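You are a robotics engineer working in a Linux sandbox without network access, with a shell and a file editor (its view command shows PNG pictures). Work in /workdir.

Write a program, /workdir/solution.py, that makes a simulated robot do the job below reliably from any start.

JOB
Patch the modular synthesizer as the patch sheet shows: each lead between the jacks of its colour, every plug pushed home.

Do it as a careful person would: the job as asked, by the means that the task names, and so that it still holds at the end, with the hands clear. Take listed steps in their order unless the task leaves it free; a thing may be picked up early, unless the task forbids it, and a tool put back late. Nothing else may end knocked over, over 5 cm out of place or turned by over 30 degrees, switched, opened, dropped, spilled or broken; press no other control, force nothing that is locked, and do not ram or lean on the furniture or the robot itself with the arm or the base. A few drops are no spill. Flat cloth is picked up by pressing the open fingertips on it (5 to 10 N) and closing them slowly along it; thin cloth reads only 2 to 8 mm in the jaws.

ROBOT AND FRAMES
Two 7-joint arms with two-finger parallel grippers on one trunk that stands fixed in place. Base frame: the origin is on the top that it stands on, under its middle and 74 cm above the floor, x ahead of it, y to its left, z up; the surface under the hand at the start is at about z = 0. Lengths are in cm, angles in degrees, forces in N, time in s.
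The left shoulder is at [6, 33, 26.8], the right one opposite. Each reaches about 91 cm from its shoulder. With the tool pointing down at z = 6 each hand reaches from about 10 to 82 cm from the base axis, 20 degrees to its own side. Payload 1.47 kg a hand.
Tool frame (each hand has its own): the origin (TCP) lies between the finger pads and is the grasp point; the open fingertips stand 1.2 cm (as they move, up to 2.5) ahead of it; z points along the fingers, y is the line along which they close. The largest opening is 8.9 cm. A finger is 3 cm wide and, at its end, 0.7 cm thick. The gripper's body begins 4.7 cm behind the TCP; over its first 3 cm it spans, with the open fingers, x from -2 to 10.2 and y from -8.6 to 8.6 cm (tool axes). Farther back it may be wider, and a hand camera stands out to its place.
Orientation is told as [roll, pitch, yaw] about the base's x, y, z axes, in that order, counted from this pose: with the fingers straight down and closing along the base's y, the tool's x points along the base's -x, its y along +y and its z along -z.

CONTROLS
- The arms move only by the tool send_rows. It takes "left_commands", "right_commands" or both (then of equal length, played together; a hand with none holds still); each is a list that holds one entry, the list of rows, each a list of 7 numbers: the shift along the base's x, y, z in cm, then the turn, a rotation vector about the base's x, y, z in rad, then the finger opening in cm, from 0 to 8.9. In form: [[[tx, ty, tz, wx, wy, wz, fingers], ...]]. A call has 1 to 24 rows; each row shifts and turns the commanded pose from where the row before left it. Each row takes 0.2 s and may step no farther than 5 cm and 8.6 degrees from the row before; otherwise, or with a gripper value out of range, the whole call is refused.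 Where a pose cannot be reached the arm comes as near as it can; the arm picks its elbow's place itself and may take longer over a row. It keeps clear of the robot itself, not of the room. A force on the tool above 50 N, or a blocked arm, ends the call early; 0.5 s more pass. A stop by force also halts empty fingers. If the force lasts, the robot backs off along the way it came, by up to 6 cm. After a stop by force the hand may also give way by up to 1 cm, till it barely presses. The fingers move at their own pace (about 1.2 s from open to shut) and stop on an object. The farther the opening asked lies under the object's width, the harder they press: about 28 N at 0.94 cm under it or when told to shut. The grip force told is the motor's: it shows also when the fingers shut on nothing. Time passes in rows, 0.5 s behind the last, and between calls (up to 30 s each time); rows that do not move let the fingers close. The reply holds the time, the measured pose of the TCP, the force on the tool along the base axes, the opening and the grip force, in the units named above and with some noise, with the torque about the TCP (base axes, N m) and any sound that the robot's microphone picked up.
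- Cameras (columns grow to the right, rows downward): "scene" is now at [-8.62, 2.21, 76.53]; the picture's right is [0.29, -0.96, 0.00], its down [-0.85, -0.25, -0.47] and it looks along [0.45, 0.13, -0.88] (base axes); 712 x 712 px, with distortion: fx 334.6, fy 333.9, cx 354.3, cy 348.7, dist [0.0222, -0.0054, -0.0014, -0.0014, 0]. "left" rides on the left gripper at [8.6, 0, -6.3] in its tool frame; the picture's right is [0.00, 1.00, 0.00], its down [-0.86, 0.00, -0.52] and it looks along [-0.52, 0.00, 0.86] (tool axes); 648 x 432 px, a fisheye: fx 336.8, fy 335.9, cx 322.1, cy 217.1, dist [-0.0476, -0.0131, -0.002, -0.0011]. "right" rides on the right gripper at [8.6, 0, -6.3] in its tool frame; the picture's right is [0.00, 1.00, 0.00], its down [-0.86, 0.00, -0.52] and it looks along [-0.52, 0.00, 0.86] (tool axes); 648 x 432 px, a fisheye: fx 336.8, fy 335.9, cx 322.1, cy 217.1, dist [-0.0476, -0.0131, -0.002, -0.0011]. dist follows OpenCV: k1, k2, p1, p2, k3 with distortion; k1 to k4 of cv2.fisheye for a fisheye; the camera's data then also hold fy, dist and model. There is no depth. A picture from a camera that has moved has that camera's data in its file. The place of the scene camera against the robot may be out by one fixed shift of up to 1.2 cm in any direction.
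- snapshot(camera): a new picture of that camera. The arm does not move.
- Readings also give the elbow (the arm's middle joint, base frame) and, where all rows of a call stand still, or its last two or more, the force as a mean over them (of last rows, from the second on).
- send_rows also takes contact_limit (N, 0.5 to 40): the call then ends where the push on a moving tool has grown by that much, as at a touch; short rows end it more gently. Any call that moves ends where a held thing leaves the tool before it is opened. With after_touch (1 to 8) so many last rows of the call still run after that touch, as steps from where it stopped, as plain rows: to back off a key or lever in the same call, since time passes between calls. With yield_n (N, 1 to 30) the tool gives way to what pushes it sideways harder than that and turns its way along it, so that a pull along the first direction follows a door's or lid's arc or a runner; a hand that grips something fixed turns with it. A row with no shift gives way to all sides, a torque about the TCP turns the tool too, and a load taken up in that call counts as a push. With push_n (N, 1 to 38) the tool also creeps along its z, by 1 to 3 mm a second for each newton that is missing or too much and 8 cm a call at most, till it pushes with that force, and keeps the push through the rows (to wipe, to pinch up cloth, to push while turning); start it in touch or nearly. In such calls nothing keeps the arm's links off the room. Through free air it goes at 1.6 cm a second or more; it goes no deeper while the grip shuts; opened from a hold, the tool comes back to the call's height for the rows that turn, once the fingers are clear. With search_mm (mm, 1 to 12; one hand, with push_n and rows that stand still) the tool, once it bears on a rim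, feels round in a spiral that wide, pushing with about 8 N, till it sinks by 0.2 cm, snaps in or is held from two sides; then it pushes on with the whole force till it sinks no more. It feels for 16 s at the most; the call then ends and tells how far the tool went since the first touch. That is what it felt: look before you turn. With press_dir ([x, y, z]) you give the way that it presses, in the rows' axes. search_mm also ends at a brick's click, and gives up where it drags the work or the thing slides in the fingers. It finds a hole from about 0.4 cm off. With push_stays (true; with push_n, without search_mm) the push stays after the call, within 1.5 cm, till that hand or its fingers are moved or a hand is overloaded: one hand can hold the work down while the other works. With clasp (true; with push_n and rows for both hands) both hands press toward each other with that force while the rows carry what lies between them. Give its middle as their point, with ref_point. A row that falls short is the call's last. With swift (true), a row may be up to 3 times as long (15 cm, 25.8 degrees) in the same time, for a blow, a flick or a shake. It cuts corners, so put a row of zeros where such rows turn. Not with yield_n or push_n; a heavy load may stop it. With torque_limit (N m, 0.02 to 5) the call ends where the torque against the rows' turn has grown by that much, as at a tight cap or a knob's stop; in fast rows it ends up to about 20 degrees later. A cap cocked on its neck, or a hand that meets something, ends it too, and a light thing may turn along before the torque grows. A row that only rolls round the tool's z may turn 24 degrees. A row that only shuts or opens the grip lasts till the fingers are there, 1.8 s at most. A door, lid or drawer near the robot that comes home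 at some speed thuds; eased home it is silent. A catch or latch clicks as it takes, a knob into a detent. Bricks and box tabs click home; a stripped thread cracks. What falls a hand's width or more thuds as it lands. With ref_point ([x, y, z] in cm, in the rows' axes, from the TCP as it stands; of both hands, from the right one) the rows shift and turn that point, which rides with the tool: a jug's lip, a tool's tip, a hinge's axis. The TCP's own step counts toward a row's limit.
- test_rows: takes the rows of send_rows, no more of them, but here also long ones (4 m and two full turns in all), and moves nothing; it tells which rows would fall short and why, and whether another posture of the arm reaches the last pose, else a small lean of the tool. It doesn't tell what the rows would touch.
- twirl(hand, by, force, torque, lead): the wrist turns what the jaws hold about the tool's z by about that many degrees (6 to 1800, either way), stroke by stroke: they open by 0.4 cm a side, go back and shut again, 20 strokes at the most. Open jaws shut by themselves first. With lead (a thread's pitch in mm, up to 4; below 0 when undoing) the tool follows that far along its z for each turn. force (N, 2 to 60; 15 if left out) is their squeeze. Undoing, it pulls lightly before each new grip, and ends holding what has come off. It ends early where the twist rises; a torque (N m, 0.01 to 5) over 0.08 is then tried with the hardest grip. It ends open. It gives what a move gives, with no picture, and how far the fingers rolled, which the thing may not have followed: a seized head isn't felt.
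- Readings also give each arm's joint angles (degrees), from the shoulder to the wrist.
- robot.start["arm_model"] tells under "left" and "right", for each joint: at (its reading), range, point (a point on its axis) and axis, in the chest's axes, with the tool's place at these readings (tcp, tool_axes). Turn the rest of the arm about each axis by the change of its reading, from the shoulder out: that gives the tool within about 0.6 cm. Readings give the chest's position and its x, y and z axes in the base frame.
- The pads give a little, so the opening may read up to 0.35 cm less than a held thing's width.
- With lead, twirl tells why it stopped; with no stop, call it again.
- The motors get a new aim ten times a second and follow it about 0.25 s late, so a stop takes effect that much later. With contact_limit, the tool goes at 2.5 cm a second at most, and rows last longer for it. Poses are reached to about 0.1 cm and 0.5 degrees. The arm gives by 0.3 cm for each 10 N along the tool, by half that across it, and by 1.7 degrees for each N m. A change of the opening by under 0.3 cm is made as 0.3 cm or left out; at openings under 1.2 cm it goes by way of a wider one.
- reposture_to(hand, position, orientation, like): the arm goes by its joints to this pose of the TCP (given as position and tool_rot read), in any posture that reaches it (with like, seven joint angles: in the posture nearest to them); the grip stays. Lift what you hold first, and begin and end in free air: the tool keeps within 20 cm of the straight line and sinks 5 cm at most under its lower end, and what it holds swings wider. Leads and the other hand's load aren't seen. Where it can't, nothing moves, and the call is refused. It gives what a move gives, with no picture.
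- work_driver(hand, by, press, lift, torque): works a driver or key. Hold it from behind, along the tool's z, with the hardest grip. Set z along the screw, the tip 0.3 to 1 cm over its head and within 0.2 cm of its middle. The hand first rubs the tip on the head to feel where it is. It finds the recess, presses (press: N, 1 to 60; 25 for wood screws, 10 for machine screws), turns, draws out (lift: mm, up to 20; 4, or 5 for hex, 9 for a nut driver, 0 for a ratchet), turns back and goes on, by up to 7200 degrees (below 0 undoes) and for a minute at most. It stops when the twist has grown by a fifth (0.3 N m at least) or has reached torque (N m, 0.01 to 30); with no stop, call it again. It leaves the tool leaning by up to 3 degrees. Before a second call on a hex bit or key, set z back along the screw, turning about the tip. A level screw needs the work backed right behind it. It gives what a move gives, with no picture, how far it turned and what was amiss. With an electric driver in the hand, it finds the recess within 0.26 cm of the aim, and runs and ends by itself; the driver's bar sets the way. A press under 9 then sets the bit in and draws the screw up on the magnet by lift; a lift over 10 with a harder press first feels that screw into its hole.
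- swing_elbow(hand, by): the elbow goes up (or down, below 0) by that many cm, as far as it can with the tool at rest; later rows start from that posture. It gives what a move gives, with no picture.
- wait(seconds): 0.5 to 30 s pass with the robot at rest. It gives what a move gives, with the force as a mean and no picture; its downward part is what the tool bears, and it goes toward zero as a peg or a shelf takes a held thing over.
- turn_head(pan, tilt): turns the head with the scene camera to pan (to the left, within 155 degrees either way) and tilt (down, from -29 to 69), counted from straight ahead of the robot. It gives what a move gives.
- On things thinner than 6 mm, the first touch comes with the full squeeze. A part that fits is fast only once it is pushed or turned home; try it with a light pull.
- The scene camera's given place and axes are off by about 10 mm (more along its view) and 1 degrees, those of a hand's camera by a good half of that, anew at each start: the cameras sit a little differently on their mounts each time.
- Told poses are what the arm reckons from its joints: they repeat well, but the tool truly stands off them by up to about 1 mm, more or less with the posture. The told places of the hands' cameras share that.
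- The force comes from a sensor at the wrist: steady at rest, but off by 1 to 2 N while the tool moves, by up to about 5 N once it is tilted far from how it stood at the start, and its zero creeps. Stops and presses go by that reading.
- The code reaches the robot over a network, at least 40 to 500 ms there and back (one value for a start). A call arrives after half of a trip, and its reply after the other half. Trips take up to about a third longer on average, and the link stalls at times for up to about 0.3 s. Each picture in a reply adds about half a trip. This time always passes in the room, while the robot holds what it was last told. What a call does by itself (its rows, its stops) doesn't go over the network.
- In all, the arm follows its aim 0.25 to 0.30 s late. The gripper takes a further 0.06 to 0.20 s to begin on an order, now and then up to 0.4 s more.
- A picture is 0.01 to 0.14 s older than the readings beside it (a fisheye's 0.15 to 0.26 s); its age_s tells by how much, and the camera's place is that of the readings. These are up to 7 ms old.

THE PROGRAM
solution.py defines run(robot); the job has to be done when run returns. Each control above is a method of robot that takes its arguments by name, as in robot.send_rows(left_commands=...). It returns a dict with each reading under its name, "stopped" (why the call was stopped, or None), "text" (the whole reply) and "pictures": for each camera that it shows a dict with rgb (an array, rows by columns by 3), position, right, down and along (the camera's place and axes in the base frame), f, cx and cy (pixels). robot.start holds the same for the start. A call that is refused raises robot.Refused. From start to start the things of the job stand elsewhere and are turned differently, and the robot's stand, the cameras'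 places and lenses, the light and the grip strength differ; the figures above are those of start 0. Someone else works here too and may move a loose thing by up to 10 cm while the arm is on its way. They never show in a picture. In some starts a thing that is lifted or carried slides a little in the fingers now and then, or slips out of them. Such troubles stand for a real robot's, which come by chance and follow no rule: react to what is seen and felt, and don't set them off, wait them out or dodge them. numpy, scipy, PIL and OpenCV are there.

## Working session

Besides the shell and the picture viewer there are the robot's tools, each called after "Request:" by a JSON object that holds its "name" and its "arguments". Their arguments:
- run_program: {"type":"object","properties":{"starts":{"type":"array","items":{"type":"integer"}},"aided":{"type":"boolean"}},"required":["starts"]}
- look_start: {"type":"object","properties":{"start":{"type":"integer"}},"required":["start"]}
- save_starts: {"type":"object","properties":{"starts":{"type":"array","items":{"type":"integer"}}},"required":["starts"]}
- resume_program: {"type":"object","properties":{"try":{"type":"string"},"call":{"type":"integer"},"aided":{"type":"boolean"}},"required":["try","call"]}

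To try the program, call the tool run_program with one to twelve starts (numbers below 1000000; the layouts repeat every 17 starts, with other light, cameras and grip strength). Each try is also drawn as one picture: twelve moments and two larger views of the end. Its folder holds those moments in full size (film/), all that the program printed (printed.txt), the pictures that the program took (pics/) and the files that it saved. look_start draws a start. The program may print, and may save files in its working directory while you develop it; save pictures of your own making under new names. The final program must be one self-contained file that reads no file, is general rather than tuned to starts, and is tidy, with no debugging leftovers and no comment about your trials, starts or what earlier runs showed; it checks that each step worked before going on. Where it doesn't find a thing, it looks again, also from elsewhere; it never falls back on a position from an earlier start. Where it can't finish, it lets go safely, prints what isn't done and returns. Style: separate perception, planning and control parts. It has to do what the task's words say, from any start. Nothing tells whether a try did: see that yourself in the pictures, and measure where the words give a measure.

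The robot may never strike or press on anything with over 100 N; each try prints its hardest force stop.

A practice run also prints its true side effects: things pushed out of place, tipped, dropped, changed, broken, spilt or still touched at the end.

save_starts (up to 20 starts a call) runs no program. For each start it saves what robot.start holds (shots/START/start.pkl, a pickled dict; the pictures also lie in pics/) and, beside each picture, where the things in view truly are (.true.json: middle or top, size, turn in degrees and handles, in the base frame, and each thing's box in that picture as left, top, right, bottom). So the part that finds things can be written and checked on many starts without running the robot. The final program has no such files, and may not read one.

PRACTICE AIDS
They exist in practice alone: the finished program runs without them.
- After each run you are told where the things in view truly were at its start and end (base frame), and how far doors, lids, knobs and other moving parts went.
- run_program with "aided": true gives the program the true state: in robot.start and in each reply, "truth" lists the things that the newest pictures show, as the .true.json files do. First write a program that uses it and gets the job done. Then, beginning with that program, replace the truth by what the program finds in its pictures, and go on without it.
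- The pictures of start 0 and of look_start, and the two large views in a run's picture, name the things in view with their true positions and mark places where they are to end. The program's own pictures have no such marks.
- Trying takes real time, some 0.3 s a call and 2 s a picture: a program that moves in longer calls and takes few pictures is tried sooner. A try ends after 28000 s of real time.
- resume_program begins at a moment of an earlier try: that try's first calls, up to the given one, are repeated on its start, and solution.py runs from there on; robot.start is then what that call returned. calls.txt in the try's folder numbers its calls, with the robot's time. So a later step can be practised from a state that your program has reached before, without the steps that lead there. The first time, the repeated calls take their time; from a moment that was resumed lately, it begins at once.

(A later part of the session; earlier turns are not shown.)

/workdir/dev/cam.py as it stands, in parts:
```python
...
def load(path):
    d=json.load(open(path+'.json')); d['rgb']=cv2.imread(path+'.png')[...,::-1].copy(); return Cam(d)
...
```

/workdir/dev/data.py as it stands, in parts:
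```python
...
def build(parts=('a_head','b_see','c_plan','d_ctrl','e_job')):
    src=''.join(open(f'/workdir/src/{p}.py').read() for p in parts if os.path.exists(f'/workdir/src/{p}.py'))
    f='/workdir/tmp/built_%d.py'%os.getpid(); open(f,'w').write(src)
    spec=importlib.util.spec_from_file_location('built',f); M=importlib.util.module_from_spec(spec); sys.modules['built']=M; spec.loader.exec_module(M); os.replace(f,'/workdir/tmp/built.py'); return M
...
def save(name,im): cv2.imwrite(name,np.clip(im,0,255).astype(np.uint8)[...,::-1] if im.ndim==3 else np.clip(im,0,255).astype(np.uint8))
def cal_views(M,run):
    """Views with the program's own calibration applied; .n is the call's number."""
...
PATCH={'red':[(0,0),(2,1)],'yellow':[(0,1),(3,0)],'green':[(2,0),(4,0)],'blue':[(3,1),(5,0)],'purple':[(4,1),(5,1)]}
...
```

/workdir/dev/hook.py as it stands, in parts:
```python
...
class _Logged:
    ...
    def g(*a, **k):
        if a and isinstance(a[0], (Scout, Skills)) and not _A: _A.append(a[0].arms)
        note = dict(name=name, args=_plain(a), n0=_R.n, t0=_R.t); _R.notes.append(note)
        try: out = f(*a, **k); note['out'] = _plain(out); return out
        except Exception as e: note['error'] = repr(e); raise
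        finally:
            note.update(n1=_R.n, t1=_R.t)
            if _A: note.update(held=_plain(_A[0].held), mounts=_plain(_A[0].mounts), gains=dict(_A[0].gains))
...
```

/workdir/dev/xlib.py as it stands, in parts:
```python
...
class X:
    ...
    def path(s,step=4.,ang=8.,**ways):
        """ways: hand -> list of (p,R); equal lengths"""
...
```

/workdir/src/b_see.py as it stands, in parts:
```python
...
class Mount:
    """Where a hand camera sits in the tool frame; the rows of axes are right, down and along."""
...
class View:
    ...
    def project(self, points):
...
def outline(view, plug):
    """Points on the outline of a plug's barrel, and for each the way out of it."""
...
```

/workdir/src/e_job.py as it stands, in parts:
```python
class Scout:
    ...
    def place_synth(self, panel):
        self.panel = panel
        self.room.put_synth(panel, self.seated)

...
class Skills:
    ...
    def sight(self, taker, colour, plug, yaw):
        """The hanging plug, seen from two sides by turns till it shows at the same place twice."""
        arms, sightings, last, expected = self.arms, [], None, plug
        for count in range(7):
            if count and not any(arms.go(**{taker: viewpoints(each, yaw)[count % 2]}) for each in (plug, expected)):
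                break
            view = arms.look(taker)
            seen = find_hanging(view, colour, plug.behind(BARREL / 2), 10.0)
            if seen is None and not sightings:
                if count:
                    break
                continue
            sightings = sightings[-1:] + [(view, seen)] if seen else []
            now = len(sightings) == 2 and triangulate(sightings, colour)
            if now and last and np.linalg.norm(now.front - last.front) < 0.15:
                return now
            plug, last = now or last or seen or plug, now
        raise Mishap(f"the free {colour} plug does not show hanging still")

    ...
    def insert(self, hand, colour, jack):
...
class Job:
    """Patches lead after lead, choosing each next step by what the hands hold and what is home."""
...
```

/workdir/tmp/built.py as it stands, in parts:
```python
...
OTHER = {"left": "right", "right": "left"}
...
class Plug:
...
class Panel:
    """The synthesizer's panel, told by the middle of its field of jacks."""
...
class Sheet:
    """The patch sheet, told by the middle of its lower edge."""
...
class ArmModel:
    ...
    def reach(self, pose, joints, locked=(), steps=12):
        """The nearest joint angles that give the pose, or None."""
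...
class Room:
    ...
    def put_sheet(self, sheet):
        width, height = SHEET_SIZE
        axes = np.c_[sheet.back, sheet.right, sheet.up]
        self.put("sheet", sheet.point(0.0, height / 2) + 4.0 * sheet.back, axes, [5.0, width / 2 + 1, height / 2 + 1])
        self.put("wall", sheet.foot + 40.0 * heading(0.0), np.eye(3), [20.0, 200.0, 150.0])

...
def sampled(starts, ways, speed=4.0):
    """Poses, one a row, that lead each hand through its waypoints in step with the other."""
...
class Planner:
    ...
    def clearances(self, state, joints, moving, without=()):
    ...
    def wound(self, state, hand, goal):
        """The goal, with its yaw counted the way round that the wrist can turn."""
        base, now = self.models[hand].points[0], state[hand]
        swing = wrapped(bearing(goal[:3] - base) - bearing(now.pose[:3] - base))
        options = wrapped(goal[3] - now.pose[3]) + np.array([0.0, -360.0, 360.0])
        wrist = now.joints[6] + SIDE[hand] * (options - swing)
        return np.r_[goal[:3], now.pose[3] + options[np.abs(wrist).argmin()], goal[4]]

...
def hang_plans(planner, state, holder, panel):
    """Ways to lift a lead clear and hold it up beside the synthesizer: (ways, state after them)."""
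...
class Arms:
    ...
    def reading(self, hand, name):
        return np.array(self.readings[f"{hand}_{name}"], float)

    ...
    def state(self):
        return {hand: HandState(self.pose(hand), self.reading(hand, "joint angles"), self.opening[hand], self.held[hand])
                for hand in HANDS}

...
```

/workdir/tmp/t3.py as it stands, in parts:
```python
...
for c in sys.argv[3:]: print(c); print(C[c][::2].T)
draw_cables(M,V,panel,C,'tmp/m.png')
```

```bash
cd /workdir; cat dev/calls.py; cat dev/plansim.py | head -70; cat dev/resume.py; python dev/calls.py runs/037_start0 right 268 285 | cut -c1-200;  python dev/calls.py runs/037_start0 left 268 285 | cut -c1-200
```

```text
import sys,pickle,numpy as np
sys.path.insert(0,'/workdir/dev'); from data import frame
np.set_printoptions(precision=2,suppress=True,linewidth=250)
run,h,lo,hi=sys.argv[1],sys.argv[2],int(sys.argv[3]),int(sys.argv[4])
log=pickle.load(open(run+'/log.pkl','rb')); notes=pickle.load(open(run+'/notes.pkl','rb'))
for i,(n,kw,d) in enumerate(log):
    if not lo<=i<=hi: continue
    if n=='snapshot': print(i,'snap',kw['camera'],[(t['name'],t['centre'],t['yaw'],t['tilt']) for t in d.get('truth') or [] if t['name'].endswith('plug') and t['centre'][2]>1.3]); continue
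    if 'left_position' not in d: print(i,n,d.get('text',d)); continue
    ns=sorted([x for x in notes if x.get('n1',1e9)<i and 'held' in x],key=lambda x:x['n1']); held=ns[-1]['held'][h] if ns else None
    p,R=frame(d,h); tip=p+R@(held[1]+1.45*held[2]) if held else p
    rows=np.array(kw.get(h+'_commands',[[[0]*7]])[0])
    print(i,'%.1f'%d['t'],n[:4],len(rows),rows[:,:3].sum(0),'tip' if held else 'tcp',tip,d[h+'_tool_rot'],'F',d[h+'_ft_force'],'w',d[h+'_gripper_width'],(d['stopped'] or '')[:70],[l for l in d['text'].split('\n') if l.startswith('heard')] or '')
"""Runs the job on a kinematic stand-in with perfect perception, to check the planning."""
import sys,time,pickle,glob,json; sys.path.insert(0,'/workdir/dev')
from data import *
from fake import Fake
M=build(); np.set_printoptions(precision=1,suppress=True,linewidth=200)
LAY=[(20.7,57.5,19.4,-1.9),(16.6,67.4,14.6,7.5),(15.6,67.5,12.7,8.2),(27.8,62.5,25.7,3.5),(15.7,57.5,15.1,-1.6),(15.7,62.5,15.7,3.5),(17.2,67.4,15.7,8.5),(19.8,62.5,20.7,3.5),(20.7,62.5,20.7,3.5),(25.7,62.5,26.1,2.4),(25.7,67.5,25.7,8.5),(20.9,67.3,20.2,7.8),(20.7,57.5,21.4,-2.2),(15.7,62.5,15.7,3.5),(20.6,67.5,20.6,8.5),(20.6,62.5,21.3,2.4),(20.7,62.5,22.5,2.5)]
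PATCH={'red':[(0,0),(2,1)],'yellow':[(0,1),(3,0)],'green':[(2,0),(4,0)],'blue':[(3,1),(5,0)],'purple':[(4,1),(5,1)]}
class W(Fake):
    def send_rows(s,**kw):
        h=[h for h in M.HANDS if h+'_commands' in kw][0]; rows=kw[h+'_commands'][0]; stop=None
        if 'contact_limit' in kw:
            for r in rows:
                now=Fake.send_rows(s,**{h+'_commands':[[r]]}); s.t-=0.75; p,R=frame(now,h)
                if min((p+R@c)[2] for c in(M.HEEL,M.TOE))<0.55: stop='touch'; break
                if s.arms.held[h]:
                    tip=s.arms.held[h].in_base(p,R).tip; hole=min(np.linalg.norm((s.scout.panel.jack(j)-tip)[:2]) for j in M.JACKS)<0.3
                    if tip[2]<(4.9 if hole else 5.38): stop='touch'; break
            s.t+=0.75
        else: now=Fake.send_rows(s,**kw)
        for g in M.HANDS:
            if g+'_commands' in kw: now[g+'_gripper_width']=max(1.13,kw[g+'_commands'][0][-1][6])
            now[g+'_ft_force']=[0,0,0]
        now['stopped']=stop
        if s.arms.held[h] and s.arms.plug(h).tip[2]<3.95 and abs(s.arms.plug(h).way[2])>0.9: now['text']='heard: snap'
        s.q.append((now['left_joint angles'],now['right_joint angles']))
        return now
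def trial(k,seed=0,strict=True):
    rng=np.random.default_rng(k+100*seed); lx,ly,rx,ry=LAY[k]
    st=pickle.load(open(f'/workdir/shots/{k}/start.pkl','rb')); f=W(M,st); f.q=[]
    panel=M.Panel([max(17.5,min(lx,rx)+3.5+rng.uniform(-1.5,2)),ly-35.5+rng.uniform(-1,1),5.3],rng.uniform(-6,6))
    sheet=M.Sheet([panel.middle[0]+2.6+rng.uniform(17,22),panel.middle[1]+rng.uniform(-8,0),0],rng.uniform(-5,5))
    P=lambda x,y:M.Plug([x-1.1,y,1.05],-M.heading(rng.uniform(-6,6)))
    lying={'red':[P(lx,ly),P(lx,ly-4)],'yellow':[P(lx,ly-8),P(lx,ly-12)],'green':[P(rx,ry),P(rx,ry-4)],'blue':[P(rx,ry-8),P(rx,ry-12)],'purple':[P(rx,ry-16),P(rx,ry-20)]}
    M.find_panel=lambda v:panel; M.fit_panel=lambda v,p,m,jacks,least:(panel,m); M.find_sheet=lambda v,p:sheet; M.read_patch=lambda v,s:PATCH
    M.neutral_gain=lambda v,p:np.ones(3)
    M.find_lying=lambda v,c,m,h,p:[q for q in lying[c] if np.abs(q.front-m)[:2].max()<h and c not in f.scout.seated.values()]
    def hanging(*a):
        h=max((h for h in M.HANDS if f.arms.held[h]),key=lambda h:f.arms.pose(h)[2]); p=f.arms.pose(h)
        return M.Plug(p[:3]+4.5*M.heading(p[3]+10)-30.4*M.UP,[0.09,0.05,-1])
    M.find_hanging=hanging; M.triangulate=hanging; M.barrel_ends=lambda *a:(0.,0.); M.modules_agree=lambda *a:True; M.stands_in=lambda *a:1.
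    M.trace_cable=lambda *a:None
    init=M.Scout.__init__
    def spy(self,arms): init(self,arms); f.scout=self; f.arms=arms
    M.Scout.__init__=spy; t=time.time(); M.print=lambda *a:(a[0]=='missing' or print('   ',*a),a[0]=='missing' or strict and (_ for _ in ()).throw(KeyboardInterrupt))
    try: M.run(f); res='ok'
    except KeyboardInterrupt: res='FAILED'
    except M.Mishap as e:
        import traceback; res='MISHAP %s %s'%(e,[x.name for x in traceback.extract_tb(e.__traceback__)][2:])
    M.Scout.__init__=init
    print(k,panel.middle[:2],res,len(f.scout.seated),'t',round(f.t),'swings',getattr(f,'swings',0),'cpu',round(time.time()-t,1),flush=True)
    return f
if __name__=='__main__':
    for k in (map(int,sys.argv[1:]) if sys.argv[1:] else range(17)): trial(k)
"""resume.py RUN CALL experiment.py: builds solution.py = src + restore(robot) + experiment + hook."""
import sys,pickle,base64,numpy as np
run,call,exp=sys.argv[1],int(sys.argv[2]),sys.argv[3]
log=pickle.load(open(run+'/log.pkl','rb')); notes=pickle.load(open(run+'/notes.pkl','rb'))
def pl(x):
    if isinstance(x,np.ndarray): return x.tolist()
    if isinstance(x,np.generic): return x.item()
    if isinstance(x,(list,tuple)): return type(x)(pl(y) for y in x)
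    if isinstance(x,dict): return {k:pl(v) for k,v in x.items()}
    return x
st={k:v for k,v in log[0][2].items() if k not in('truth','text')}
done=[n for n in notes if n.get('n1',1e9)<=call]; last=max([n for n in done if 'held' in n],key=lambda n:(n['n1'],-n['n0']))
panel=[n for n in done if n['name']=='place_synth'][-1]['args'][1]; sheet=[n for n in done if n['name']=='find_sheet' and n.get('out')][-1]['out']
patch=[n for n in done if n['name']=='read_sheet'][-1]['out']; seated={}
for n in notes:
    if n['name']=='insert' and 'error' not in n and n['n1']-2<=call: seated[n['args'][3]]=n['args'][2]
    if n['name']=='unplug' and n['n1']<=call: seated.pop(n['args'][3],None)
opening={}
for nm,kw,d in log[:call+1]:
    for h in('left','right'):
        if h+'_commands' in kw: opening[h]=kw[h+'_commands'][0][-1][6]
data=pl(dict(start=st,held=last['held'],mounts=last['mounts'],gains=last['gains'],panel=panel,sheet=sheet,patch=patch,seated=seated,opening=opening))
src=''.join(open(f'/workdir/src/{p}.py').read() for p in('a_head','b_see','c_plan','d_ctrl','e_job'))
src+='\n\nimport pickle,base64\n_DATA=pickle.loads(base64.b64decode(%r))\n'%base64.b64encode(pickle.dumps(data))
src+='''
def restore(robot):
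    robot.start=_DATA['start']; job=Job(robot); a=job.arms; a.readings=robot.wait(seconds=0.5); A=np.array
    a.opening.update(_DATA['opening'])
    for h in HANDS:
        a.mounts[h]=Mount(*map(A,_DATA['mounts'][h][1:])); a.gains[h]=A(_DATA['gains'][h]); g=_DATA['held'][h]; a.held[h]=g and Plug(*g[1:]); a.yaw[h]=a.reading(h,'tool_rot')[2]
    job.scout.seated.update(_DATA['seated']); job.scout.place_synth(Panel(*_DATA['panel'][1:])); job.planner.room.put_sheet(Sheet(*_DATA['sheet'][1:])); job.patch=_DATA['patch']
    return job
def show(a,h,tag=''):
    r=a.readings; print(tag,r['t'],r[h+'_position'],r[h+'_tool_rot'],'F',r[h+'_ft_force'],'M',r[h+'_moment'],r[h+'_gripper_width'],(r['stopped'] or '')[:60],[l for l in r['text'].splitlines() if l.startswith('heard')] or '')
def plugs(robot,a,h,c):
    a.look(h); print([(t['centre'],t['tilt']) for t in robot.truth if t['name']==c+' plug'])
'''
open('/workdir/solution.py','w').write(src+open(exp).read()+open('/workdir/dev/hook.py').read())
268 snap right [('yellow plug', [32.4, -10.4, 43.6], 66.0, 33), ('yellow plug', [28.6, -8.4, 16.7], -136.0, 2), ('blue plug', [26.6, 8.7, 6.4], -70.0, 0), ('blue plug', [22.2, 19.6, 6.4], -174.0, 1), 
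269 466.6 send 9 [-7.62  1.96 -5.27] tcp [29.49 -9.72 18.9 ] [-0.2, -35.4, 125.0] F [0.4, 0.0, -0.2] w 3.2  
270 468.1 send 1 [0. 0. 0.] tcp [29.5  -9.73 18.89] [-0.1, -35.5, 125.0] F [0.3, -0.1, -0.2] w 1.08  
271 472.8 send 15 [-1.74 28.47 -1.84] tip [26.23 19.14 12.22] [0.3, -33.0, 163.9] F [0.5, -0.1, 0.0] w 1.08  
272 474.1 send 1 [0 0 0] tip [26.23 19.12 12.22] [0.3, -33.0, 163.9] F [0.6, -0.1, -0.1] w 1.08  
273 475.7 send 1 [0 0 0] tip [26.23 19.12 12.22] [0.3, -33.0, 163.9] F [0.7, -0.1, 0.0] w 1.08  
274 479.8 repo 1 [0 0 0] tip [26.22 19.11 12.22] [0.3, -33.0, 163.9] F [0.6, -0.1, 0.0] w 1.08  
275 485.0 repo 1 [0 0 0] tip [26.22 19.14 12.22] [0.3, -33.0, 163.9] F [0.6, -0.1, 0.0] w 1.08  
276 493.1 repo 1 [0 0 0] tip [26.22 19.11 12.22] [0.3, -33.0, 163.9] F [0.6, -0.1, 0.1] w 1.08  
277 498.4 repo 1 [0 0 0] tip [26.21 19.14 12.23] [0.3, -33.0, 163.9] F [0.6, -0.1, 0.0] w 1.08  
278 507.0 repo 1 [0 0 0] tip [26.23 19.12 12.22] [0.3, -33.0, 163.9] F [0.7, -0.1, 0.0] w 1.08  
279 512.9 repo 1 [0 0 0] tip [26.23 19.12 12.22] [0.3, -33.0, 163.9] F [0.6, 0.0, 0.0] w 1.08  
280 521.8 repo 1 [0 0 0] tip [26.23 19.12 12.22] [0.3, -33.0, 163.9] F [0.6, -0.1, -0.1] w 1.08  
281 527.6 repo 1 [0 0 0] tip [26.23 19.12 12.22] [0.3, -33.0, 163.9] F [0.6, -0.1, 0.0] w 1.08  
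282 535.8 repo 1 [0 0 0] tip [26.23 19.12 12.22] [0.3, -33.0, 163.9] F [0.7, 0.0, -0.1] w 1.08  
283 541.4 repo 1 [0 0 0] tip [26.23 19.12 12.22] [0.3, -33.0, 163.9] F [0.6, 0.0, -0.2] w 1.08  
284 549.0 repo 1 [0 0 0] tip [26.23 19.12 12.22] [0.3, -33.0, 163.9] F [0.6, 0.0, -0.2] w 1.08  
285 555.0 repo 1 [0 0 0] tip [26.23 19.12 12.22] [0.3, -33.0, 163.9] F [0.7, -0.1, -0.2] w 1.08  
268 snap right [('yellow plug', [32.4, -10.4, 43.6], 66.0, 33), ('yellow plug', [28.6, -8.4, 16.7], -136.0, 2), ('blue plug', [26.6, 8.7, 6.4], -70.0, 0), ('blue plug', [22.2, 19.6, 6.4], -174.0, 1), 
269 466.6 send 1 [0 0 0] tip [ 33.67 -10.84  41.24] [0.2, -0.1, 160.1] F [0.5, 0.3, -0.6] w 1.12  
270 468.1 send 1 [0 0 0] tip [ 33.67 -10.84  41.25] [0.2, -0.1, 160.1] F [0.3, 0.2, -0.6] w 1.12  
271 472.8 send 15 [ -4.93  47.34 -25.93] tip [26.39 35.87 15.67] [0.1, -29.1, -151.3] F [0.2, 0.6, -0.9] w 1.12  
272 474.1 send 1 [0. 0. 0.] tip [26.41 35.77 15.65] [0.1, -29.1, -151.3] F [0.3, 0.1, -0.8] w 3.0  
273 475.7 send 1 [0. 0. 0.] tip [26.41 35.77 15.65] [0.1, -29.1, -151.3] F [0.4, 0.3, -0.8] w 0.0  
274 479.8 repo 1 [0 0 0] tcp [34.03 34.38 32.04] [0.1, -15.0, -135.3] F [0.2, -0.3, -0.8] w 0.0  
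275 485.0 repo 1 [0 0 0] tcp [22.   71.97 40.03] [-0.1, -0.1, -45.0] F [-0.3, 0.2, -0.3] w 0.0  
276 493.1 repo 1 [0 0 0] tcp [34.02 34.42 32.  ] [-0.3, -15.0, -135.0] F [0.5, 0.3, -0.6] w 0.0  
277 498.4 repo 1 [0 0 0] tcp [21.99 72.   40.01] [0.0, 0.0, -45.0] F [0.4, -0.3, -0.5] w 0.0  
278 507.0 repo 1 [0 0 0] tcp [34.02 34.52 32.  ] [-0.2, -15.1, -134.9] F [0.5, 0.3, -0.5] w 0.0  
279 512.9 repo 1 [0 0 0] tcp [22.08 71.95 40.03] [-0.1, -0.1, -45.2] F [0.5, 0.5, -0.3] w 0.0  
280 521.8 repo 1 [0 0 0] tcp [34.01 34.55 32.06] [0.1, -15.1, -135.0] F [0.5, 0.4, -0.3] w 0.0  
281 527.6 repo 1 [0 0 0] tcp [22.13 71.92 39.99] [0.1, -0.1, -45.1] F [0.4, 0.1, -0.1] w 0.0  
282 535.8 repo 1 [0 0 0] tcp [34.06 34.55 31.97] [0.2, -14.9, -135.0] F [0.3, 0.2, -0.7] w 0.0  
283 541.4 repo 1 [0 0 0] tcp [22.11 72.   39.99] [0.1, 0.1, -45.0] F [0.2, 0.2, -0.2] w 0.0  
284 549.0 repo 1 [0 0 0] tcp [33.98 34.59 31.96] [-0.1, -15.0, -134.7] F [0.2, 0.2, -0.7] w 0.0  
285 555.0 repo 1 [0 0 0] tcp [22.15 71.98 40.04] [-0.1, -0.1, -44.9] F [0.2, 0.1, -0.3] w 0.0  
```

```bash
cd /workdir; cat dev/fake.py; nproc; cat > dev/state.py <<'E'
"""Restores a Job at a call of a logged run, for offline planning."""
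import sys,pickle,numpy as np; sys.path.insert(0,'/workdir/dev')
from data import *
np.set_printoptions(precision=1,suppress=True,linewidth=220)
def restore(M,run,call):
    log=pickle.load(open(run+'/log.pkl','rb')); notes=pickle.load(open(run+'/notes.pkl','rb'))
    class R: start=log[0][2]
    job=M.Job(R); a=job.arms; a.readings=[d for k,kw,d in log[:call+1] if 'left_position' in d][-1]
    done=[n for n in notes if n.get('n1',1e9)<=call]; last=max([n for n in done if 'held' in n],key=lambda n:(n['n1'],-n['n0']))
    for nm,kw,d in log[:call+1]:
        for h in M.HANDS:
            if h+'_commands' in kw and nm=='send_rows': a.opening[h]=kw[h+'_commands'][0][-1][6]
    for h in M.HANDS:
        a.mounts[h]=M.Mount(*last['mounts'][h][1:]); g=last['held'][h]; a.held[h]=g and M.Plug(*g[1:]); a.yaw[h]=a.reading(h,'tool_rot')[2]
    for n in notes:
        if n['name']=='insert' and 'error' not in n and n['n1']-2<=call: job.scout.seated[n['args'][3]]=n['args'][2]
        if n['name']=='unplug' and n['n1']<=call and 'error' not in n: job.scout.seated.pop(n['args'][3],None)
    job.scout.place_synth(M.Panel(*[n for n in done if n['name']=='place_synth'][-1]['args'][1][1:]))
    job.planner.room.put_sheet(M.Sheet(*[n for n in done if n['name']=='find_sheet' and n.get('out')][-1]['out'][1:])); job.patch=PATCH
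    return job,log,notes
def errors(run,text):
    notes=pickle.load(open(run+'/notes.pkl','rb')); out=[]; 
    for n in notes:
        if text in n.get('error',''): out.append(n)
    return out
def why(M,pl,state,ways,margin=0.0):
    poses=M.sampled({h:state[h].pose for h in ways},ways,3.0); joints={h:state[h].joints for h in M.HANDS}
    needed=np.minimum(pl.clearances(state,joints,ways)-0.3,margin); N=len(next(iter(poses.values())))
    for row in range(1,N):
        for h in ways:
            j=pl.models[h].reach(poses[h][row],joints[h])
            if j is None: return 'ik %s row %d/%d %s %s'%(h,row,N,poses[h][row],joints[h])
            joints[h]=j
        c=pl.clearances(state,joints,ways)
        if np.any(c<needed):
            i=np.argmin(c-needed); n=len(state[h].shape); return 'clear row %d/%d idx %d (tool %d) %.1f %s %s'%(row,N,i,n,c[i],poses[h][row],joints[h])
    return 'ok'
E
cat > tmp/a.py <<'E'
from state import *
M=build()
for run in sorted(glob.glob('runs/037_start*')):
    seen=set()
    for n in errors(run,'no place'):
        if n['name']!='hang': continue
        holder=n['args'][1]; job,log,notes=restore(M,run,n['n1']); st=job.arms.state(); key=tuple(np.round(st[holder].pose/3))
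        if key in seen: continue
        seen.add(key); now=st[holder].pose; pl=job.planner
        print(run,n['n1'],holder,now,st[holder].joints,'other',st[M.OTHER[holder]].pose,'plans',len(list(M.hang_plans(pl,st,holder,job.scout.panel))))
        goal=pl.wound(st,holder,np.array([33,job.scout.panel.middle[1]-33,46.5,160,0.])); lifted=np.r_[max(now[0],30),now[1],46.5,(now[3]+goal[3])/2,0]
        print('    ',why(M,pl,st,{holder:[lifted,goal]},1.0))
E
PYTHONPATH=dev python tmp/a.py
```

```text
"""A kinematic stand-in for the robot, for checking plans offline."""
import pickle, numpy as np
from scipy.spatial.transform import Rotation
class Fake:
    class Refused(Exception): pass
    def __init__(s, M, start, truth=None):
        s.M=M; s.start=start; s.now=dict(start); s.m={h:M.ArmModel(start,h) for h in M.HANDS}; s.t=0; s.truth=truth
    def send_rows(s,**kw):
        n=0
        for h in s.M.HANDS:
            rows=kw.get(h+'_commands')
            if rows is None: continue
            rows=np.array(rows[0]); n=len(rows); assert n<=24
            q=np.array(s.now[h+'_joint angles'],float); p=np.array(s.now[h+'_position'],float)
            R=Rotation.from_euler('xyz',s.now[h+'_tool_rot'],degrees=True)
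            for r in rows:
                assert np.linalg.norm(r[:3])<=5 and np.linalg.norm(r[3:6])<=0.15,r
                p=p+r[:3]; R=Rotation.from_rotvec(r[3:6])*R; e=R.as_euler('xyz',degrees=True)
                q2=s.m[h].reach(np.r_[p,e[2],e[1]],q)
                if q2 is None: print('fake: unreachable',h,p,e)
                else: q=q2
            s.now={**s.now,h+'_position':p,h+'_tool_rot':e,h+'_joint angles':q.round(1)}
        s.t+=0.2*n+0.75
        s.now.update(text='',stopped=None,t=s.t); return s.now
    def reposture_to(s,hand,position,orientation,like):
        s.t+=3; s.now={**s.now,hand+'_position':position,hand+'_tool_rot':orientation,hand+'_joint angles':np.round(like,1),'text':'','stopped':None}; return s.now
    def swing_elbow(s,hand,by):
        q=np.array(s.now[hand+'_joint angles'],float); e=s.now[hand+'_tool_rot']; pose=np.r_[s.now[hand+'_position'],e[2],e[1]]; m=s.m[hand]
        z=lambda q:m.forward(q)[2][3,2]; z0=z(q)
        for _ in range(200):
            p,t,pts,ax=m.forward(q); n=np.linalg.svd(np.r_[np.cross(ax,p-pts).T,20*ax.T])[2][-1]
            c=[x for x in (m.reach(pose,q+2*n),m.reach(pose,q-2*n)) if x is not None]; b=max(c,key=z)
            if z(b)<=z(q) or z(q)>z0+by: break
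            q=b
        s.t+=2; s.now={**s.now,hand+'_joint angles':q.round(1),'text':'','stopped':None}; s.swings=getattr(s,'swings',0)+1; return s.now
    def wait(s,seconds): s.t+=seconds+0.25; return s.now
    def snapshot(s,camera): s.t+=0.3; return {'pictures':s.start['pictures']}
    def test_rows(s,**kw): return {'text':''}
2Traceback (most recent call last):
  File "/workdir/tmp/a.py", line 1, in <module>
    from state import *
  File "/workdir/dev/state.py", line 3, in <module>
    from data import *
  File "/workdir/dev/data.py", line 1, in <module>
    import pickle, glob, cv2, numpy as np, importlib.util, sys, os
ModuleNotFoundError: No module named 'cv2'
```

```bash
cd /workdir; echo $PYTHONPATH; cat > py.sh <<'E'
#!/bin/bash
cd /workdir; PYTHONPATH=/workdir/dev:$PYTHONPATH python "$@"
E
chmod +x py.sh; ./py.sh tmp/a.py
```

```text
runs/037_start0 275 right [ 27.7  18.7  17.1 163.9 -33. ] [32.8 30.9 28.4 92.3 18.6 70.5 67. ] other [ 22.   72.   40.  -45.   -0.1] plans 0
     ik right row 11/23 [ 30.   18.7  46.5 161.9   0. ] [ 53.9  34.2  24.4  35.6 -11.  112.1  88.1]
runs/037_start15 293 right [ 30.1  19.9  18.4 160.  -33.2] [18.2 39.1 48.  88.3  5.2 69.  78.4] other [ 21.9  72.1  40.  -44.8   0. ] plans 0
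     ik right row 10/22 [ 30.1  19.9  43.7 160.   -3.3] [ 43.3  35.7  42.3  43.1 -17.3 106.9  94.2]
runs/037_start15 612 right [  28.7   -6.3    8.1 -140.3   52.6] [ -6.9 -55.3  96.3 167.2 162.9  25.4 -94.2] other [ 22.   72.   40.  -44.9  -0.1] plans 0
     ik right row 13/20 [  29.9   -6.3   43.5 -167.9    4. ] [  39.2    3.3   13.6   82.8  174.   -87.7 -141.8]
runs/037_start2 167 right [ 22.8  18.3  17.9 164.7 -29.2] [ 28.2  25.1  38.5 101.6  14.9  64.4  72.8] other [ 22.   72.   40.  -45.   -0.2] plans 0
     ik right row 11/20 [ 30.   18.3  46.5 162.3   0. ] [ 48.8  32.2  33.6  40.7 -15.3 110.6  90. ]
runs/037_start3 225 left [ 42.1  47.5   9.8 176.8  30.1] [ -34.4    4.1  -11.7  146.4 -109.6  -24.6   66.6] other [ 30.  -28.   40.  -89.9  -0.3] plans 0
     ik left row 13/35 [ 42.1  47.5  43.7 169.    2.3] [ -13.    13.3  -14.1   70.2 -174.   -93.2  143.6]
runs/037_start3 228 left [ 42.   47.5  16.8 176.8  30.2] [ -30.9   -3.5  -10.1  135.6 -139.6  -31.7  103.9] other [ 30.  -28.   40.  -90.    0.3] plans 0
     ik left row 10/32 [ 42.   47.5  43.5 169.2   3. ] [ -12.7   11.7  -14.8   72.7 -173.4  -91.2  143.5]
runs/037_start3 260 left [30.7 58.6  7.9  3.  59.5] [  -9.8   72.8  -41.7   71.5 -175.4  -94.5  -43.5] other [ 30.  -28.   40.  -89.9   0.1] plans 0
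     ik left row 15/40 [ 30.7  58.6  43.9 -91.7   4. ] [  21.5   14.8  -81.2   80.4 -170.1  -90.8 -142.8]
runs/037_start3 275 left [30.6 58.5 10.4  3.3 59. ] [  -8.4   69.1  -43.    74.5 -176.5  -94.9  -44.6] other [ 30.  -28.   40.  -89.9   0.1] plans 0
     ik left row 15/40 [ 30.6  58.5  44.1 -91.6   3.9] [  21.8   14.5  -81.1   79.9 -170.4  -91.3 -142.3]
runs/037_start3 278 left [30.6 58.4 11.   3.5 58.5] [  -7.8   68.   -43.5   75.4 -176.5  -94.8  -44.8] other [ 30.  -28.   40.  -89.9   0. ] plans 0
     ik left row 15/40 [ 30.6  58.4  44.1 -91.5   3.9] [  21.7   14.5  -81.1   79.8 -170.3  -91.6 -142.2]
runs/037_start3 335 left [  28.9   -3.9   18.1 -125.   -36.9] [  54.    22.5  -23.9  110.9 -127.   -63.8 -124.7] other [ 30.  -27.9  40.  -89.9  -0.1] plans 0
     ik left row 15/39 [ 29.8  -3.9  40.2 -14.2  -8.2] [  91.7   24.6  -51.7   65.5 -164.8  -88.7   23.2]
runs/037_start4 304 left [  34.   -17.8   40.  -160.1    0.1] [ 44.2  30.4  31.3  50.1 -15.8 102.7  88.2] other [ 34.  -39.8  32.  134.9 -15. ] plans 0
     ik left row 2/7 [  34.   -17.8   44.3 -173.4    0. ] [ 48.   35.1  31.4  38.1 -18.6 109.9  81.2]
runs/037_start7 888 right [ 26.2  23.7  14.7 150.5 -32.1] [64.6 30.3 -5.9 93.5 40.1 63.2 68.3] other [ 21.9  72.   40.  -45.   -0.2] plans 0
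     ik right row 10/24 [ 29.3  23.7  40.7 154.4  -5.8] [ 69.2  36.4 -11.2  41.6  15.8 102.6  89.6]
```

```bash
cd /workdir; cat > tmp/a.py <<'E'
from state import *
M=build(); ims=[]
for run in sorted(glob.glob('runs/037_start*')):
    E=[n for n in errors(run,'hanging still') if n['name']=='sight']
    if not E: continue
    V,notes,log=cal_views(M,run); last=None
    for n in E:
        colour=n['args'][2]; holder=M.OTHER[n['args'][1]]
        F=[m for m in notes if m['name'] in('find_hanging','triangulate') and n['n0']<m['n0']<=n['n1']]
        pat=''.join(('f' if m.get('out') else '-') if m['name']=='find_hanging' else ('T' if m.get('out') else 'x') for m in F)
        T=[t for k,v in V.items() if n['n0']<k<=n['n1'] for t in v.truth if t['name']==colour+' plug' and t['centre'][2]<39]
        key=(colour,holder,pat[:2])
        print(run[9:],n['n0'],colour,holder,pat,(T[-1]['centre'],T[-1]['tilt']) if T else None, len(ims) if key!=last else '')
        if key!=last:
            v=[v for k,v in V.items() if n['n0']<k<=n['n1']][0]; im=cv2.resize(np.clip(v.rgb,0,255),(324,216)); cv2.putText(im,'%d %s %d'%(len(ims),colour,n['n0']),(4,16),0,0.55,(255,255,0),2); ims.append(im)
        last=key
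while len(ims)%5: ims.append(ims[0]*0)
save('tmp/m.png',np.concatenate([np.concatenate(ims[i:i+5],1) for i in range(0,len(ims),5)],0))
E
./py.sh tmp/a.py
```

```text
start0 586 yellow right ffxfxfTfx-f ([31.0, -7.1, 18.5], 23) 0
start0 602 yellow right ffxfxfxfxfTfx ([29.3, -9.8, 18.6], 24) 
start0 618 yellow right ffxfT-ffxfx ([32.7, -6.9, 18.4], 22) 
start10 283 blue left ffTfTfT-ffT ([28.4, -2.3, 18.6], 42) 1
start10 546 blue right -- ([31.2, -0.2, 21.6], 45) 2
start10 562 blue right -- ([32.0, 1.0, 21.5], 44) 
start10 610 blue left -- ([29.6, -1.8, 23.1], 42) 3
start12 436 red left f-f-f-f ([31.2, -7.4, 18.6], 39) 4
start12 452 red left f-f-f-f ([30.2, -9.4, 18.5], 39) 
start12 702 red right f-f-f-f ([33.0, -18.1, 16.8], 54) 5
start12 718 red right f-f-ffxfx ([31.9, -18.9, 16.7], 54) 
start12 750 red right f-f-ffxfT ([32.5, -18.7, 16.6], 52) 
start12 784 red right f-f-f-f ([33.0, -18.5, 17.1], 54) 
start12 800 red right ffxfx-ffxfx ([31.6, -19.0, 17.0], 54) 6
start12 816 red right f-- ([33.5, -18.4, 17.0], 53) 7
start12 865 green right ffxfxfxfxfxfx ([28.3, -19.0, 16.1], 3) 8
start12 895 green right ffxfxfxfxfxfx ([27.8, -18.7, 16.8], 27) 
start12 911 green right ffT-f-- ([20.5, -18.4, 18.7], 17) 
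start12 925 green right ffxfxfxfxfT- ([31.3, -17.0, 16.4], 19) 
start13 86 purple left ffT-f-f- ([29.5, -4.9, 18.2], 34) 9
start13 504 green left ffT-f-f- ([29.7, -5.4, 17.6], 30) 10
start13 610 purple right -ffxfxfxfxfx ([29.2, -4.4, 20.5], 47) 11
start15 38 purple right f-ffxfxfTfT ([30.1, -4.9, 16.7], 5) 12
start15 397 green right f-f-ffTfT ([28.7, -6.0, 15.5], 2) 13
start2 412 purple right ffTfT-f-f ([37.0, 0.7, 18.0], 37) 14
start2 533 blue right ffTfx-ffxfT ([31.9, 3.0, 18.5], 28) 15
start2 549 blue right f-ffxfxfxfx ([30.7, 1.3, 18.5], 28) 16
start3 537 yellow left -- ([30.8, -7.8, 23.2], 30) 17
start3 672 yellow right -- ([31.4, -2.9, 25.8], 79) 18
start3 678 yellow right -- ([29.6, -5.1, 25.9], 79) 
start3 699 red right -- None 19
start3 706 red right -- None 
start3 712 red right -- None 
start3 718 red right -- None 
start3 724 red right -- None 
start3 730 red right -- None 
start3 736 red right -- None 
start3 742 red right -- None 
start3 748 red right -- None 
start3 754 red right -- None 
start3 760 red right -- None 
start3 1015 green left -- ([33.0, -2.9, 19.6], 58) 20
start3 1021 green left f-f-f-f ([37.6, -0.4, 19.3], 53) 21
start4 151 blue left f-f-f-- ([29.3, -9.9, 18.4], 34) 22
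start4 698 red right ffT-f-f- ([30.1, -11.5, 17.3], 29) 23
start4 855 green right -- ([29.1, 24.0, 5.8], 90) 24
start4 862 green right -- ([29.1, 24.0, 5.8], 90) 
start4 868 green right -- ([29.1, 24.0, 5.8], 90) 
start4 874 green right -- ([29.1, 24.0, 5.8], 90) 
start4 880 green right -- ([29.1, 24.0, 5.8], 90) 
start4 886 green right -- ([29.1, 24.0, 5.8], 90) 
start4 892 green right -- ([29.1, 24.0, 5.8], 90) 
start4 898 green right -- ([29.1, 24.0, 5.8], 90) 
start4 904 green right -- ([29.1, 24.0, 5.8], 90) 
start4 910 green right -- ([29.1, 24.0, 5.8], 90) 
start5 274 red left f-f-f-f ([32.0, -2.9, 18.6], 40) 25
start5 401 red left ffxfT-f-f ([38.7, -0.5, 18.8], 36) 26
start7 63 purple right ffxfxfxfxfxfx ([30.5, -9.6, 16.9], 2) 27
start7 79 purple right ffxfxfxfxfxfx ([30.5, -9.6, 16.9], 2) 
start7 338 blue left f-f-f-f ([34.8, -1.1, 18.9], 40) 28
start7 414 yellow right ffxfxfxfxfxfx ([30.2, -5.9, 19.0], 40) 29
start7 430 yellow right ffTfxfxfxfxfx ([32.9, -3.4, 18.8], 38) 
start8 197 blue left f-f-f-f ([38.0, -0.2, 18.8], 33) 30
start8 601 blue right ffxfxfxfxfxfx ([31.1, -9.1, 18.2], 34) 31
start8 617 blue right ffTfT-ffTfx ([30.1, -5.5, 18.3], 32) 
start8 633 blue right ffxfxfxfxfxfx ([30.2, -8.1, 18.3], 33) 
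```

View /workdir/tmp/m.png

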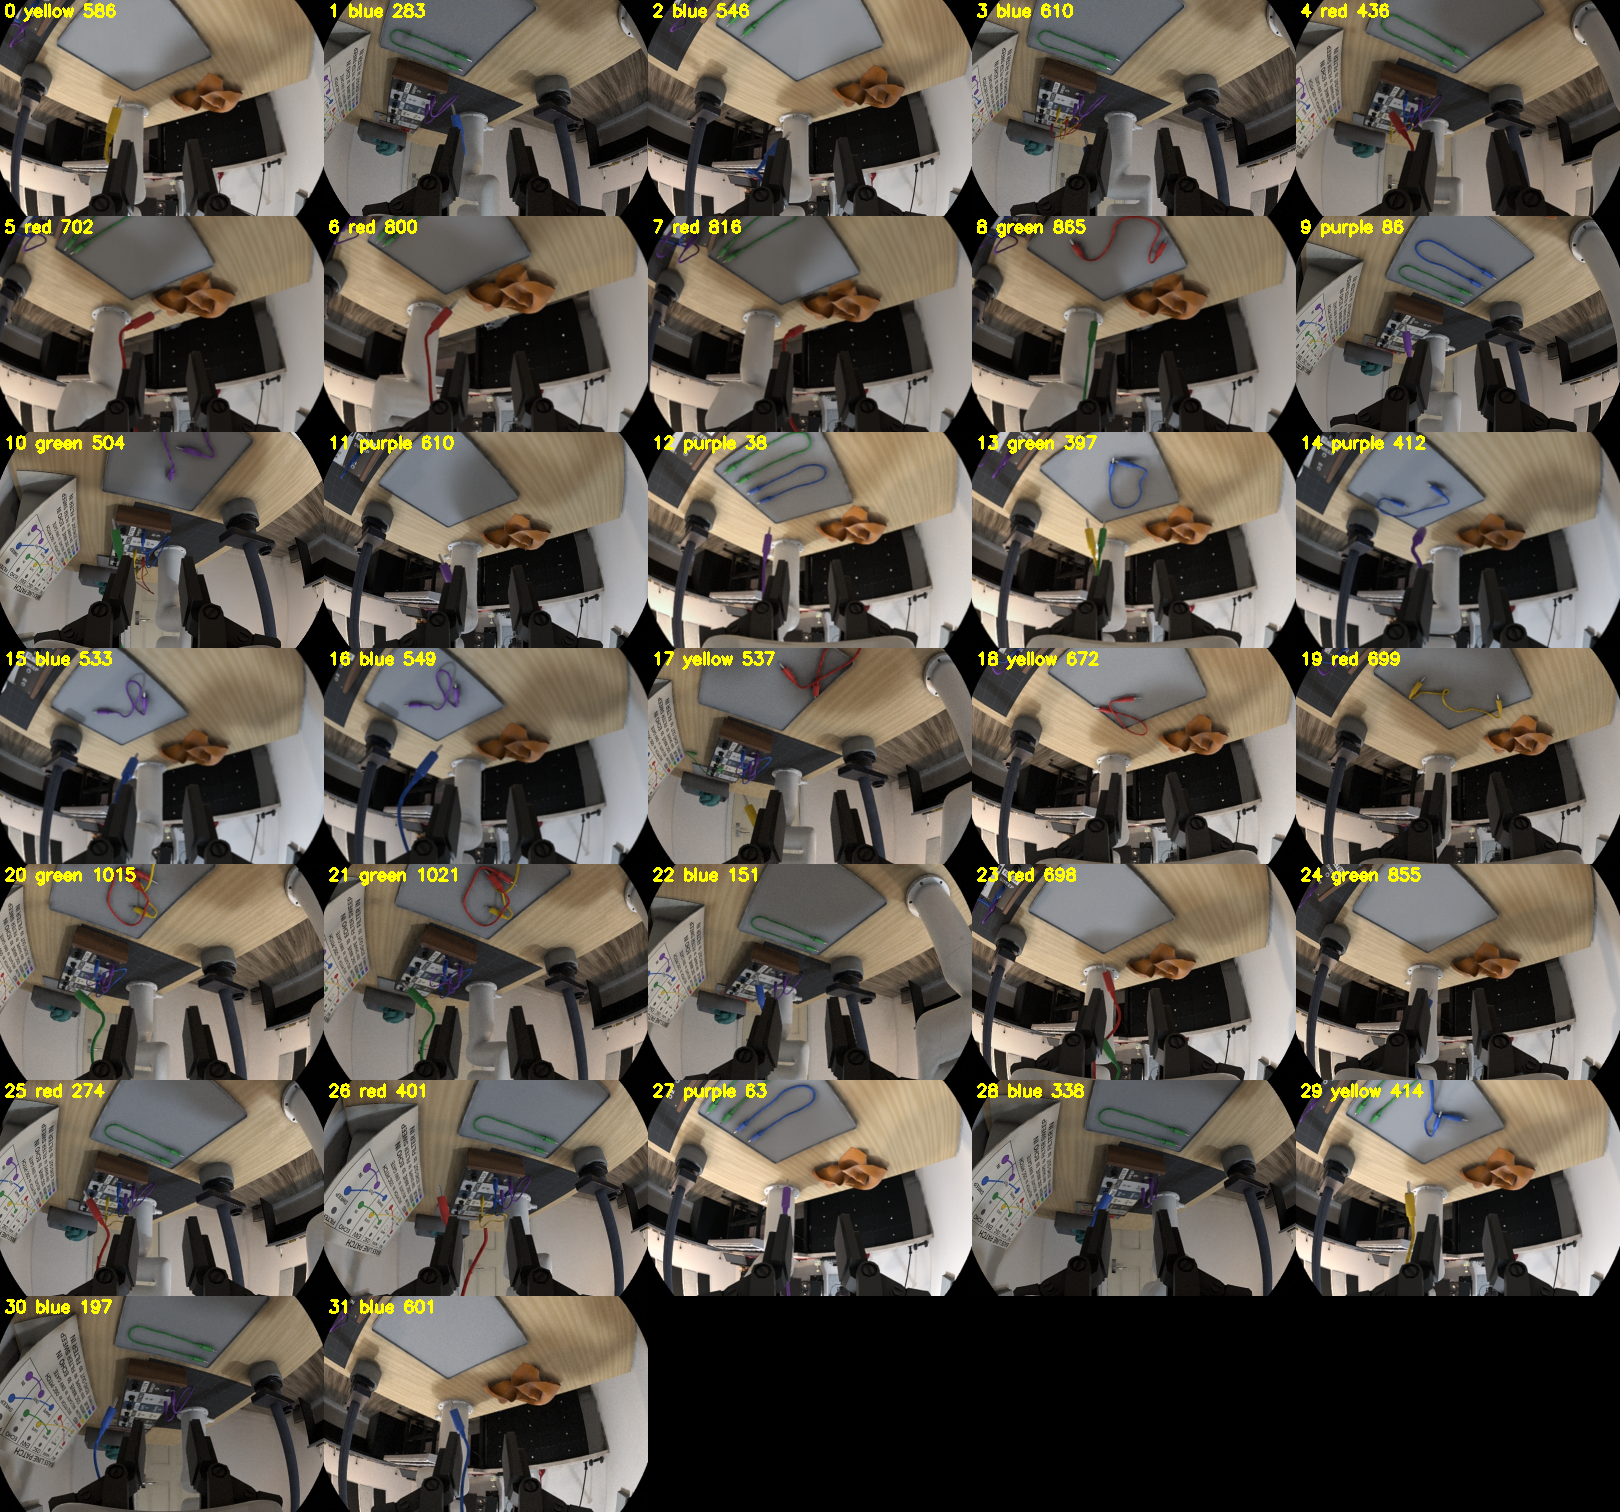

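```bash
cd /workdir; cat > tmp/a.py <<'E'
from state import *
np.set_printoptions(precision=2)
M=build(); ims=[]
for run,n0,colour in (('runs/037_start15',38,'purple'),('runs/037_start7',63,'purple'),('runs/037_start12',865,'green')):
    V,notes,log=cal_views(M,run); n=[m for m in notes if m['name']=='sight' and m['n0']==n0][0]; row=[]
    print(run)
    for m in notes:
        if m['name'] in('find_hanging','triangulate') and n['n0']<m['n0']<=n['n1']:
            v=V[m['n0']]; T=[t for t in v.truth if t['name']==colour+' plug' and t['centre'][2]<39]
            o=m.get('out'); print(' ',m['n0'],m['name'][:4],None if not o else (o[1],o[2]),T[0]['centre'] if T else None, v.place if m['name'][0]=='f' else '')
            if m['name'][0]=='f':
                c=v.project(np.array(T[0]['centre'])).astype(int); im=np.clip(v.rgb,0,255).astype(np.uint8).copy()
                im=cv2.getRectSubPix(im,(100,140),(float(c[0]),float(c[1]))); im=cv2.resize(im,None,fx=2,fy=2)
                if o:
                    for p in v.project(M.outline(v,M.Plug(o[1],o[2]))[0]): cv2.circle(im,tuple(((p-c+[49.5,69.5])*2+0.5).round().astype(int).tolist()),1,(255,255,0),-1)
                row.append(im)
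    ims.append(np.concatenate((row+[row[0]*0]*7)[:7],1))
save('tmp/m.png',np.concatenate(ims,0))
E
./py.sh tmp/a.py
```

```text
runs/037_start15
  39 find (array([24.17, -8.48, 12.68]), array([-0.  , -0.04, -1.  ])) [28.7, -4.7, 16.7] [45.    8.64 26.75]
  41 find None [28.7, -4.7, 16.7] [30.51  9.5  22.71]
  43 find (array([ 34.12, -10.28,  14.83]), array([ 0.02, -0.31, -0.95])) [35.0, -7.5, 17.4] [40.    5.24 23.68]
  45 find (array([32.39, -8.76, 14.12]), array([ 0.21, -0.08, -0.97])) [32.7, -5.9, 16.9] [40.48  7.57 24.93]
  45 tria None [32.7, -5.9, 16.9] 
  47 find (array([23.85, -8.07, 12.57]), array([-0.01, -0.05, -1.  ])) [29.7, -4.8, 16.7] [48.14  4.91 25.13]
  47 tria None [29.7, -4.8, 16.7] 
  49 find (array([26.07, -6.61, 14.59]), array([-0.14, -0.4 , -0.9 ])) [27.1, -4.2, 16.8] [30.27  9.83 22.57]
  49 tria (array([25.98, -6.92, 14.33]), array([-0.07, -0.1 , -0.99])) [27.1, -4.2, 16.8] 
  51 find (array([27.67, -7.84, 13.35]), array([-0.04, -0.14, -0.99])) [30.1, -4.9, 16.7] [41.79  6.84 25.41]
  51 tria (array([ 25.12, -10.35,  12.71]), array([-0.09, -0.22, -0.97])) [30.1, -4.9, 16.7] 
runs/037_start7
  64 find (array([ 29.74, -10.37,  15.23]), array([ 0.03, -0.01, -1.  ])) [30.5, -9.6, 16.9] [44.34  5.04 25.86]
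  66 find (array([31.06, -7.76, 16.92]), array([ 0.01, -0.19, -0.98])) [30.5, -9.6, 16.9] [35.26  6.83 24.29]
  66 tria None [30.5, -9.6, 16.9] 
  68 find (array([30.2 , -9.85, 15.53]), array([ 0.01,  0.  , -1.  ])) [30.5, -9.6, 16.9] [45.92  5.22 27.07]
  68 tria None [30.5, -9.6, 16.9] 
  70 find (array([31.19, -7.73, 17.06]), array([-0.06, -0.48, -0.88])) [30.5, -9.6, 16.9] [35.64  7.34 24.73]
  70 tria None [30.5, -9.6, 16.9] 
  72 find (array([30.23, -9.79, 15.58]), array([ 0.02,  0.01, -1.  ])) [30.5, -9.6, 16.9] [46.05  5.32 27.14]
  72 tria None [30.5, -9.6, 16.9] 
  74 find (array([31.16, -7.71, 17.1 ]), array([-0.08, -0.48, -0.87])) [30.5, -9.6, 16.9] [35.69  7.31 24.83]
  74 tria None [30.5, -9.6, 16.9] 
  76 find (array([30.21, -9.84, 15.55]), array([ 0.03,  0.02, -1.  ])) [30.5, -9.6, 16.9] [46.01  5.31 27.2 ]
  76 tria None [30.5, -9.6, 16.9] 
runs/037_start12
  866 find (array([ 26.53, -20.46,  13.97]), array([ 0.04, -0.04, -1.  ])) [28.3, -19.0, 16.1] [44.29 -5.51 25.7 ]
  868 find (array([ 28.26, -18.44,  15.59]), array([-0.09, -0.34, -0.94])) [28.3, -19.0, 16.1] [32.12 -3.12 23.04]
  868 tria None [28.3, -19.0, 16.1] 
  870 find (array([ 26.51, -20.61,  13.86]), array([ 0.06, -0.02, -1.  ])) [28.3, -19.0, 16.1] [43.28 -5.2  25.65]
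  870 tria None [28.3, -19.0, 16.1] 
  872 find (array([ 28.22, -18.53,  15.53]), array([-0.08, -0.25, -0.96])) [28.3, -19.0, 16.1] [32.07 -3.28 22.99]
  872 tria None [28.3, -19.0, 16.1] 
  874 find (array([ 26.37, -20.74,  13.77]), array([ 0.05, -0.02, -1.  ])) [28.3, -19.0, 16.1] [43.16 -5.28 25.65]
  874 tria None [28.3, -19.0, 16.1] 
  876 find (array([ 28.32, -18.21,  15.69]), array([-0.06, -0.26, -0.96])) [28.3, -19.0, 16.1] [31.97 -3.39 22.79]
  876 tria None [28.3, -19.0, 16.1] 
  878 find (array([ 26.7 , -20.52,  13.79]), array([ 0.04, -0.03, -1.  ])) [28.3, -19.0, 16.1] [43.28 -5.05 25.86]
  878 tria None [28.3, -19.0, 16.1] 
```

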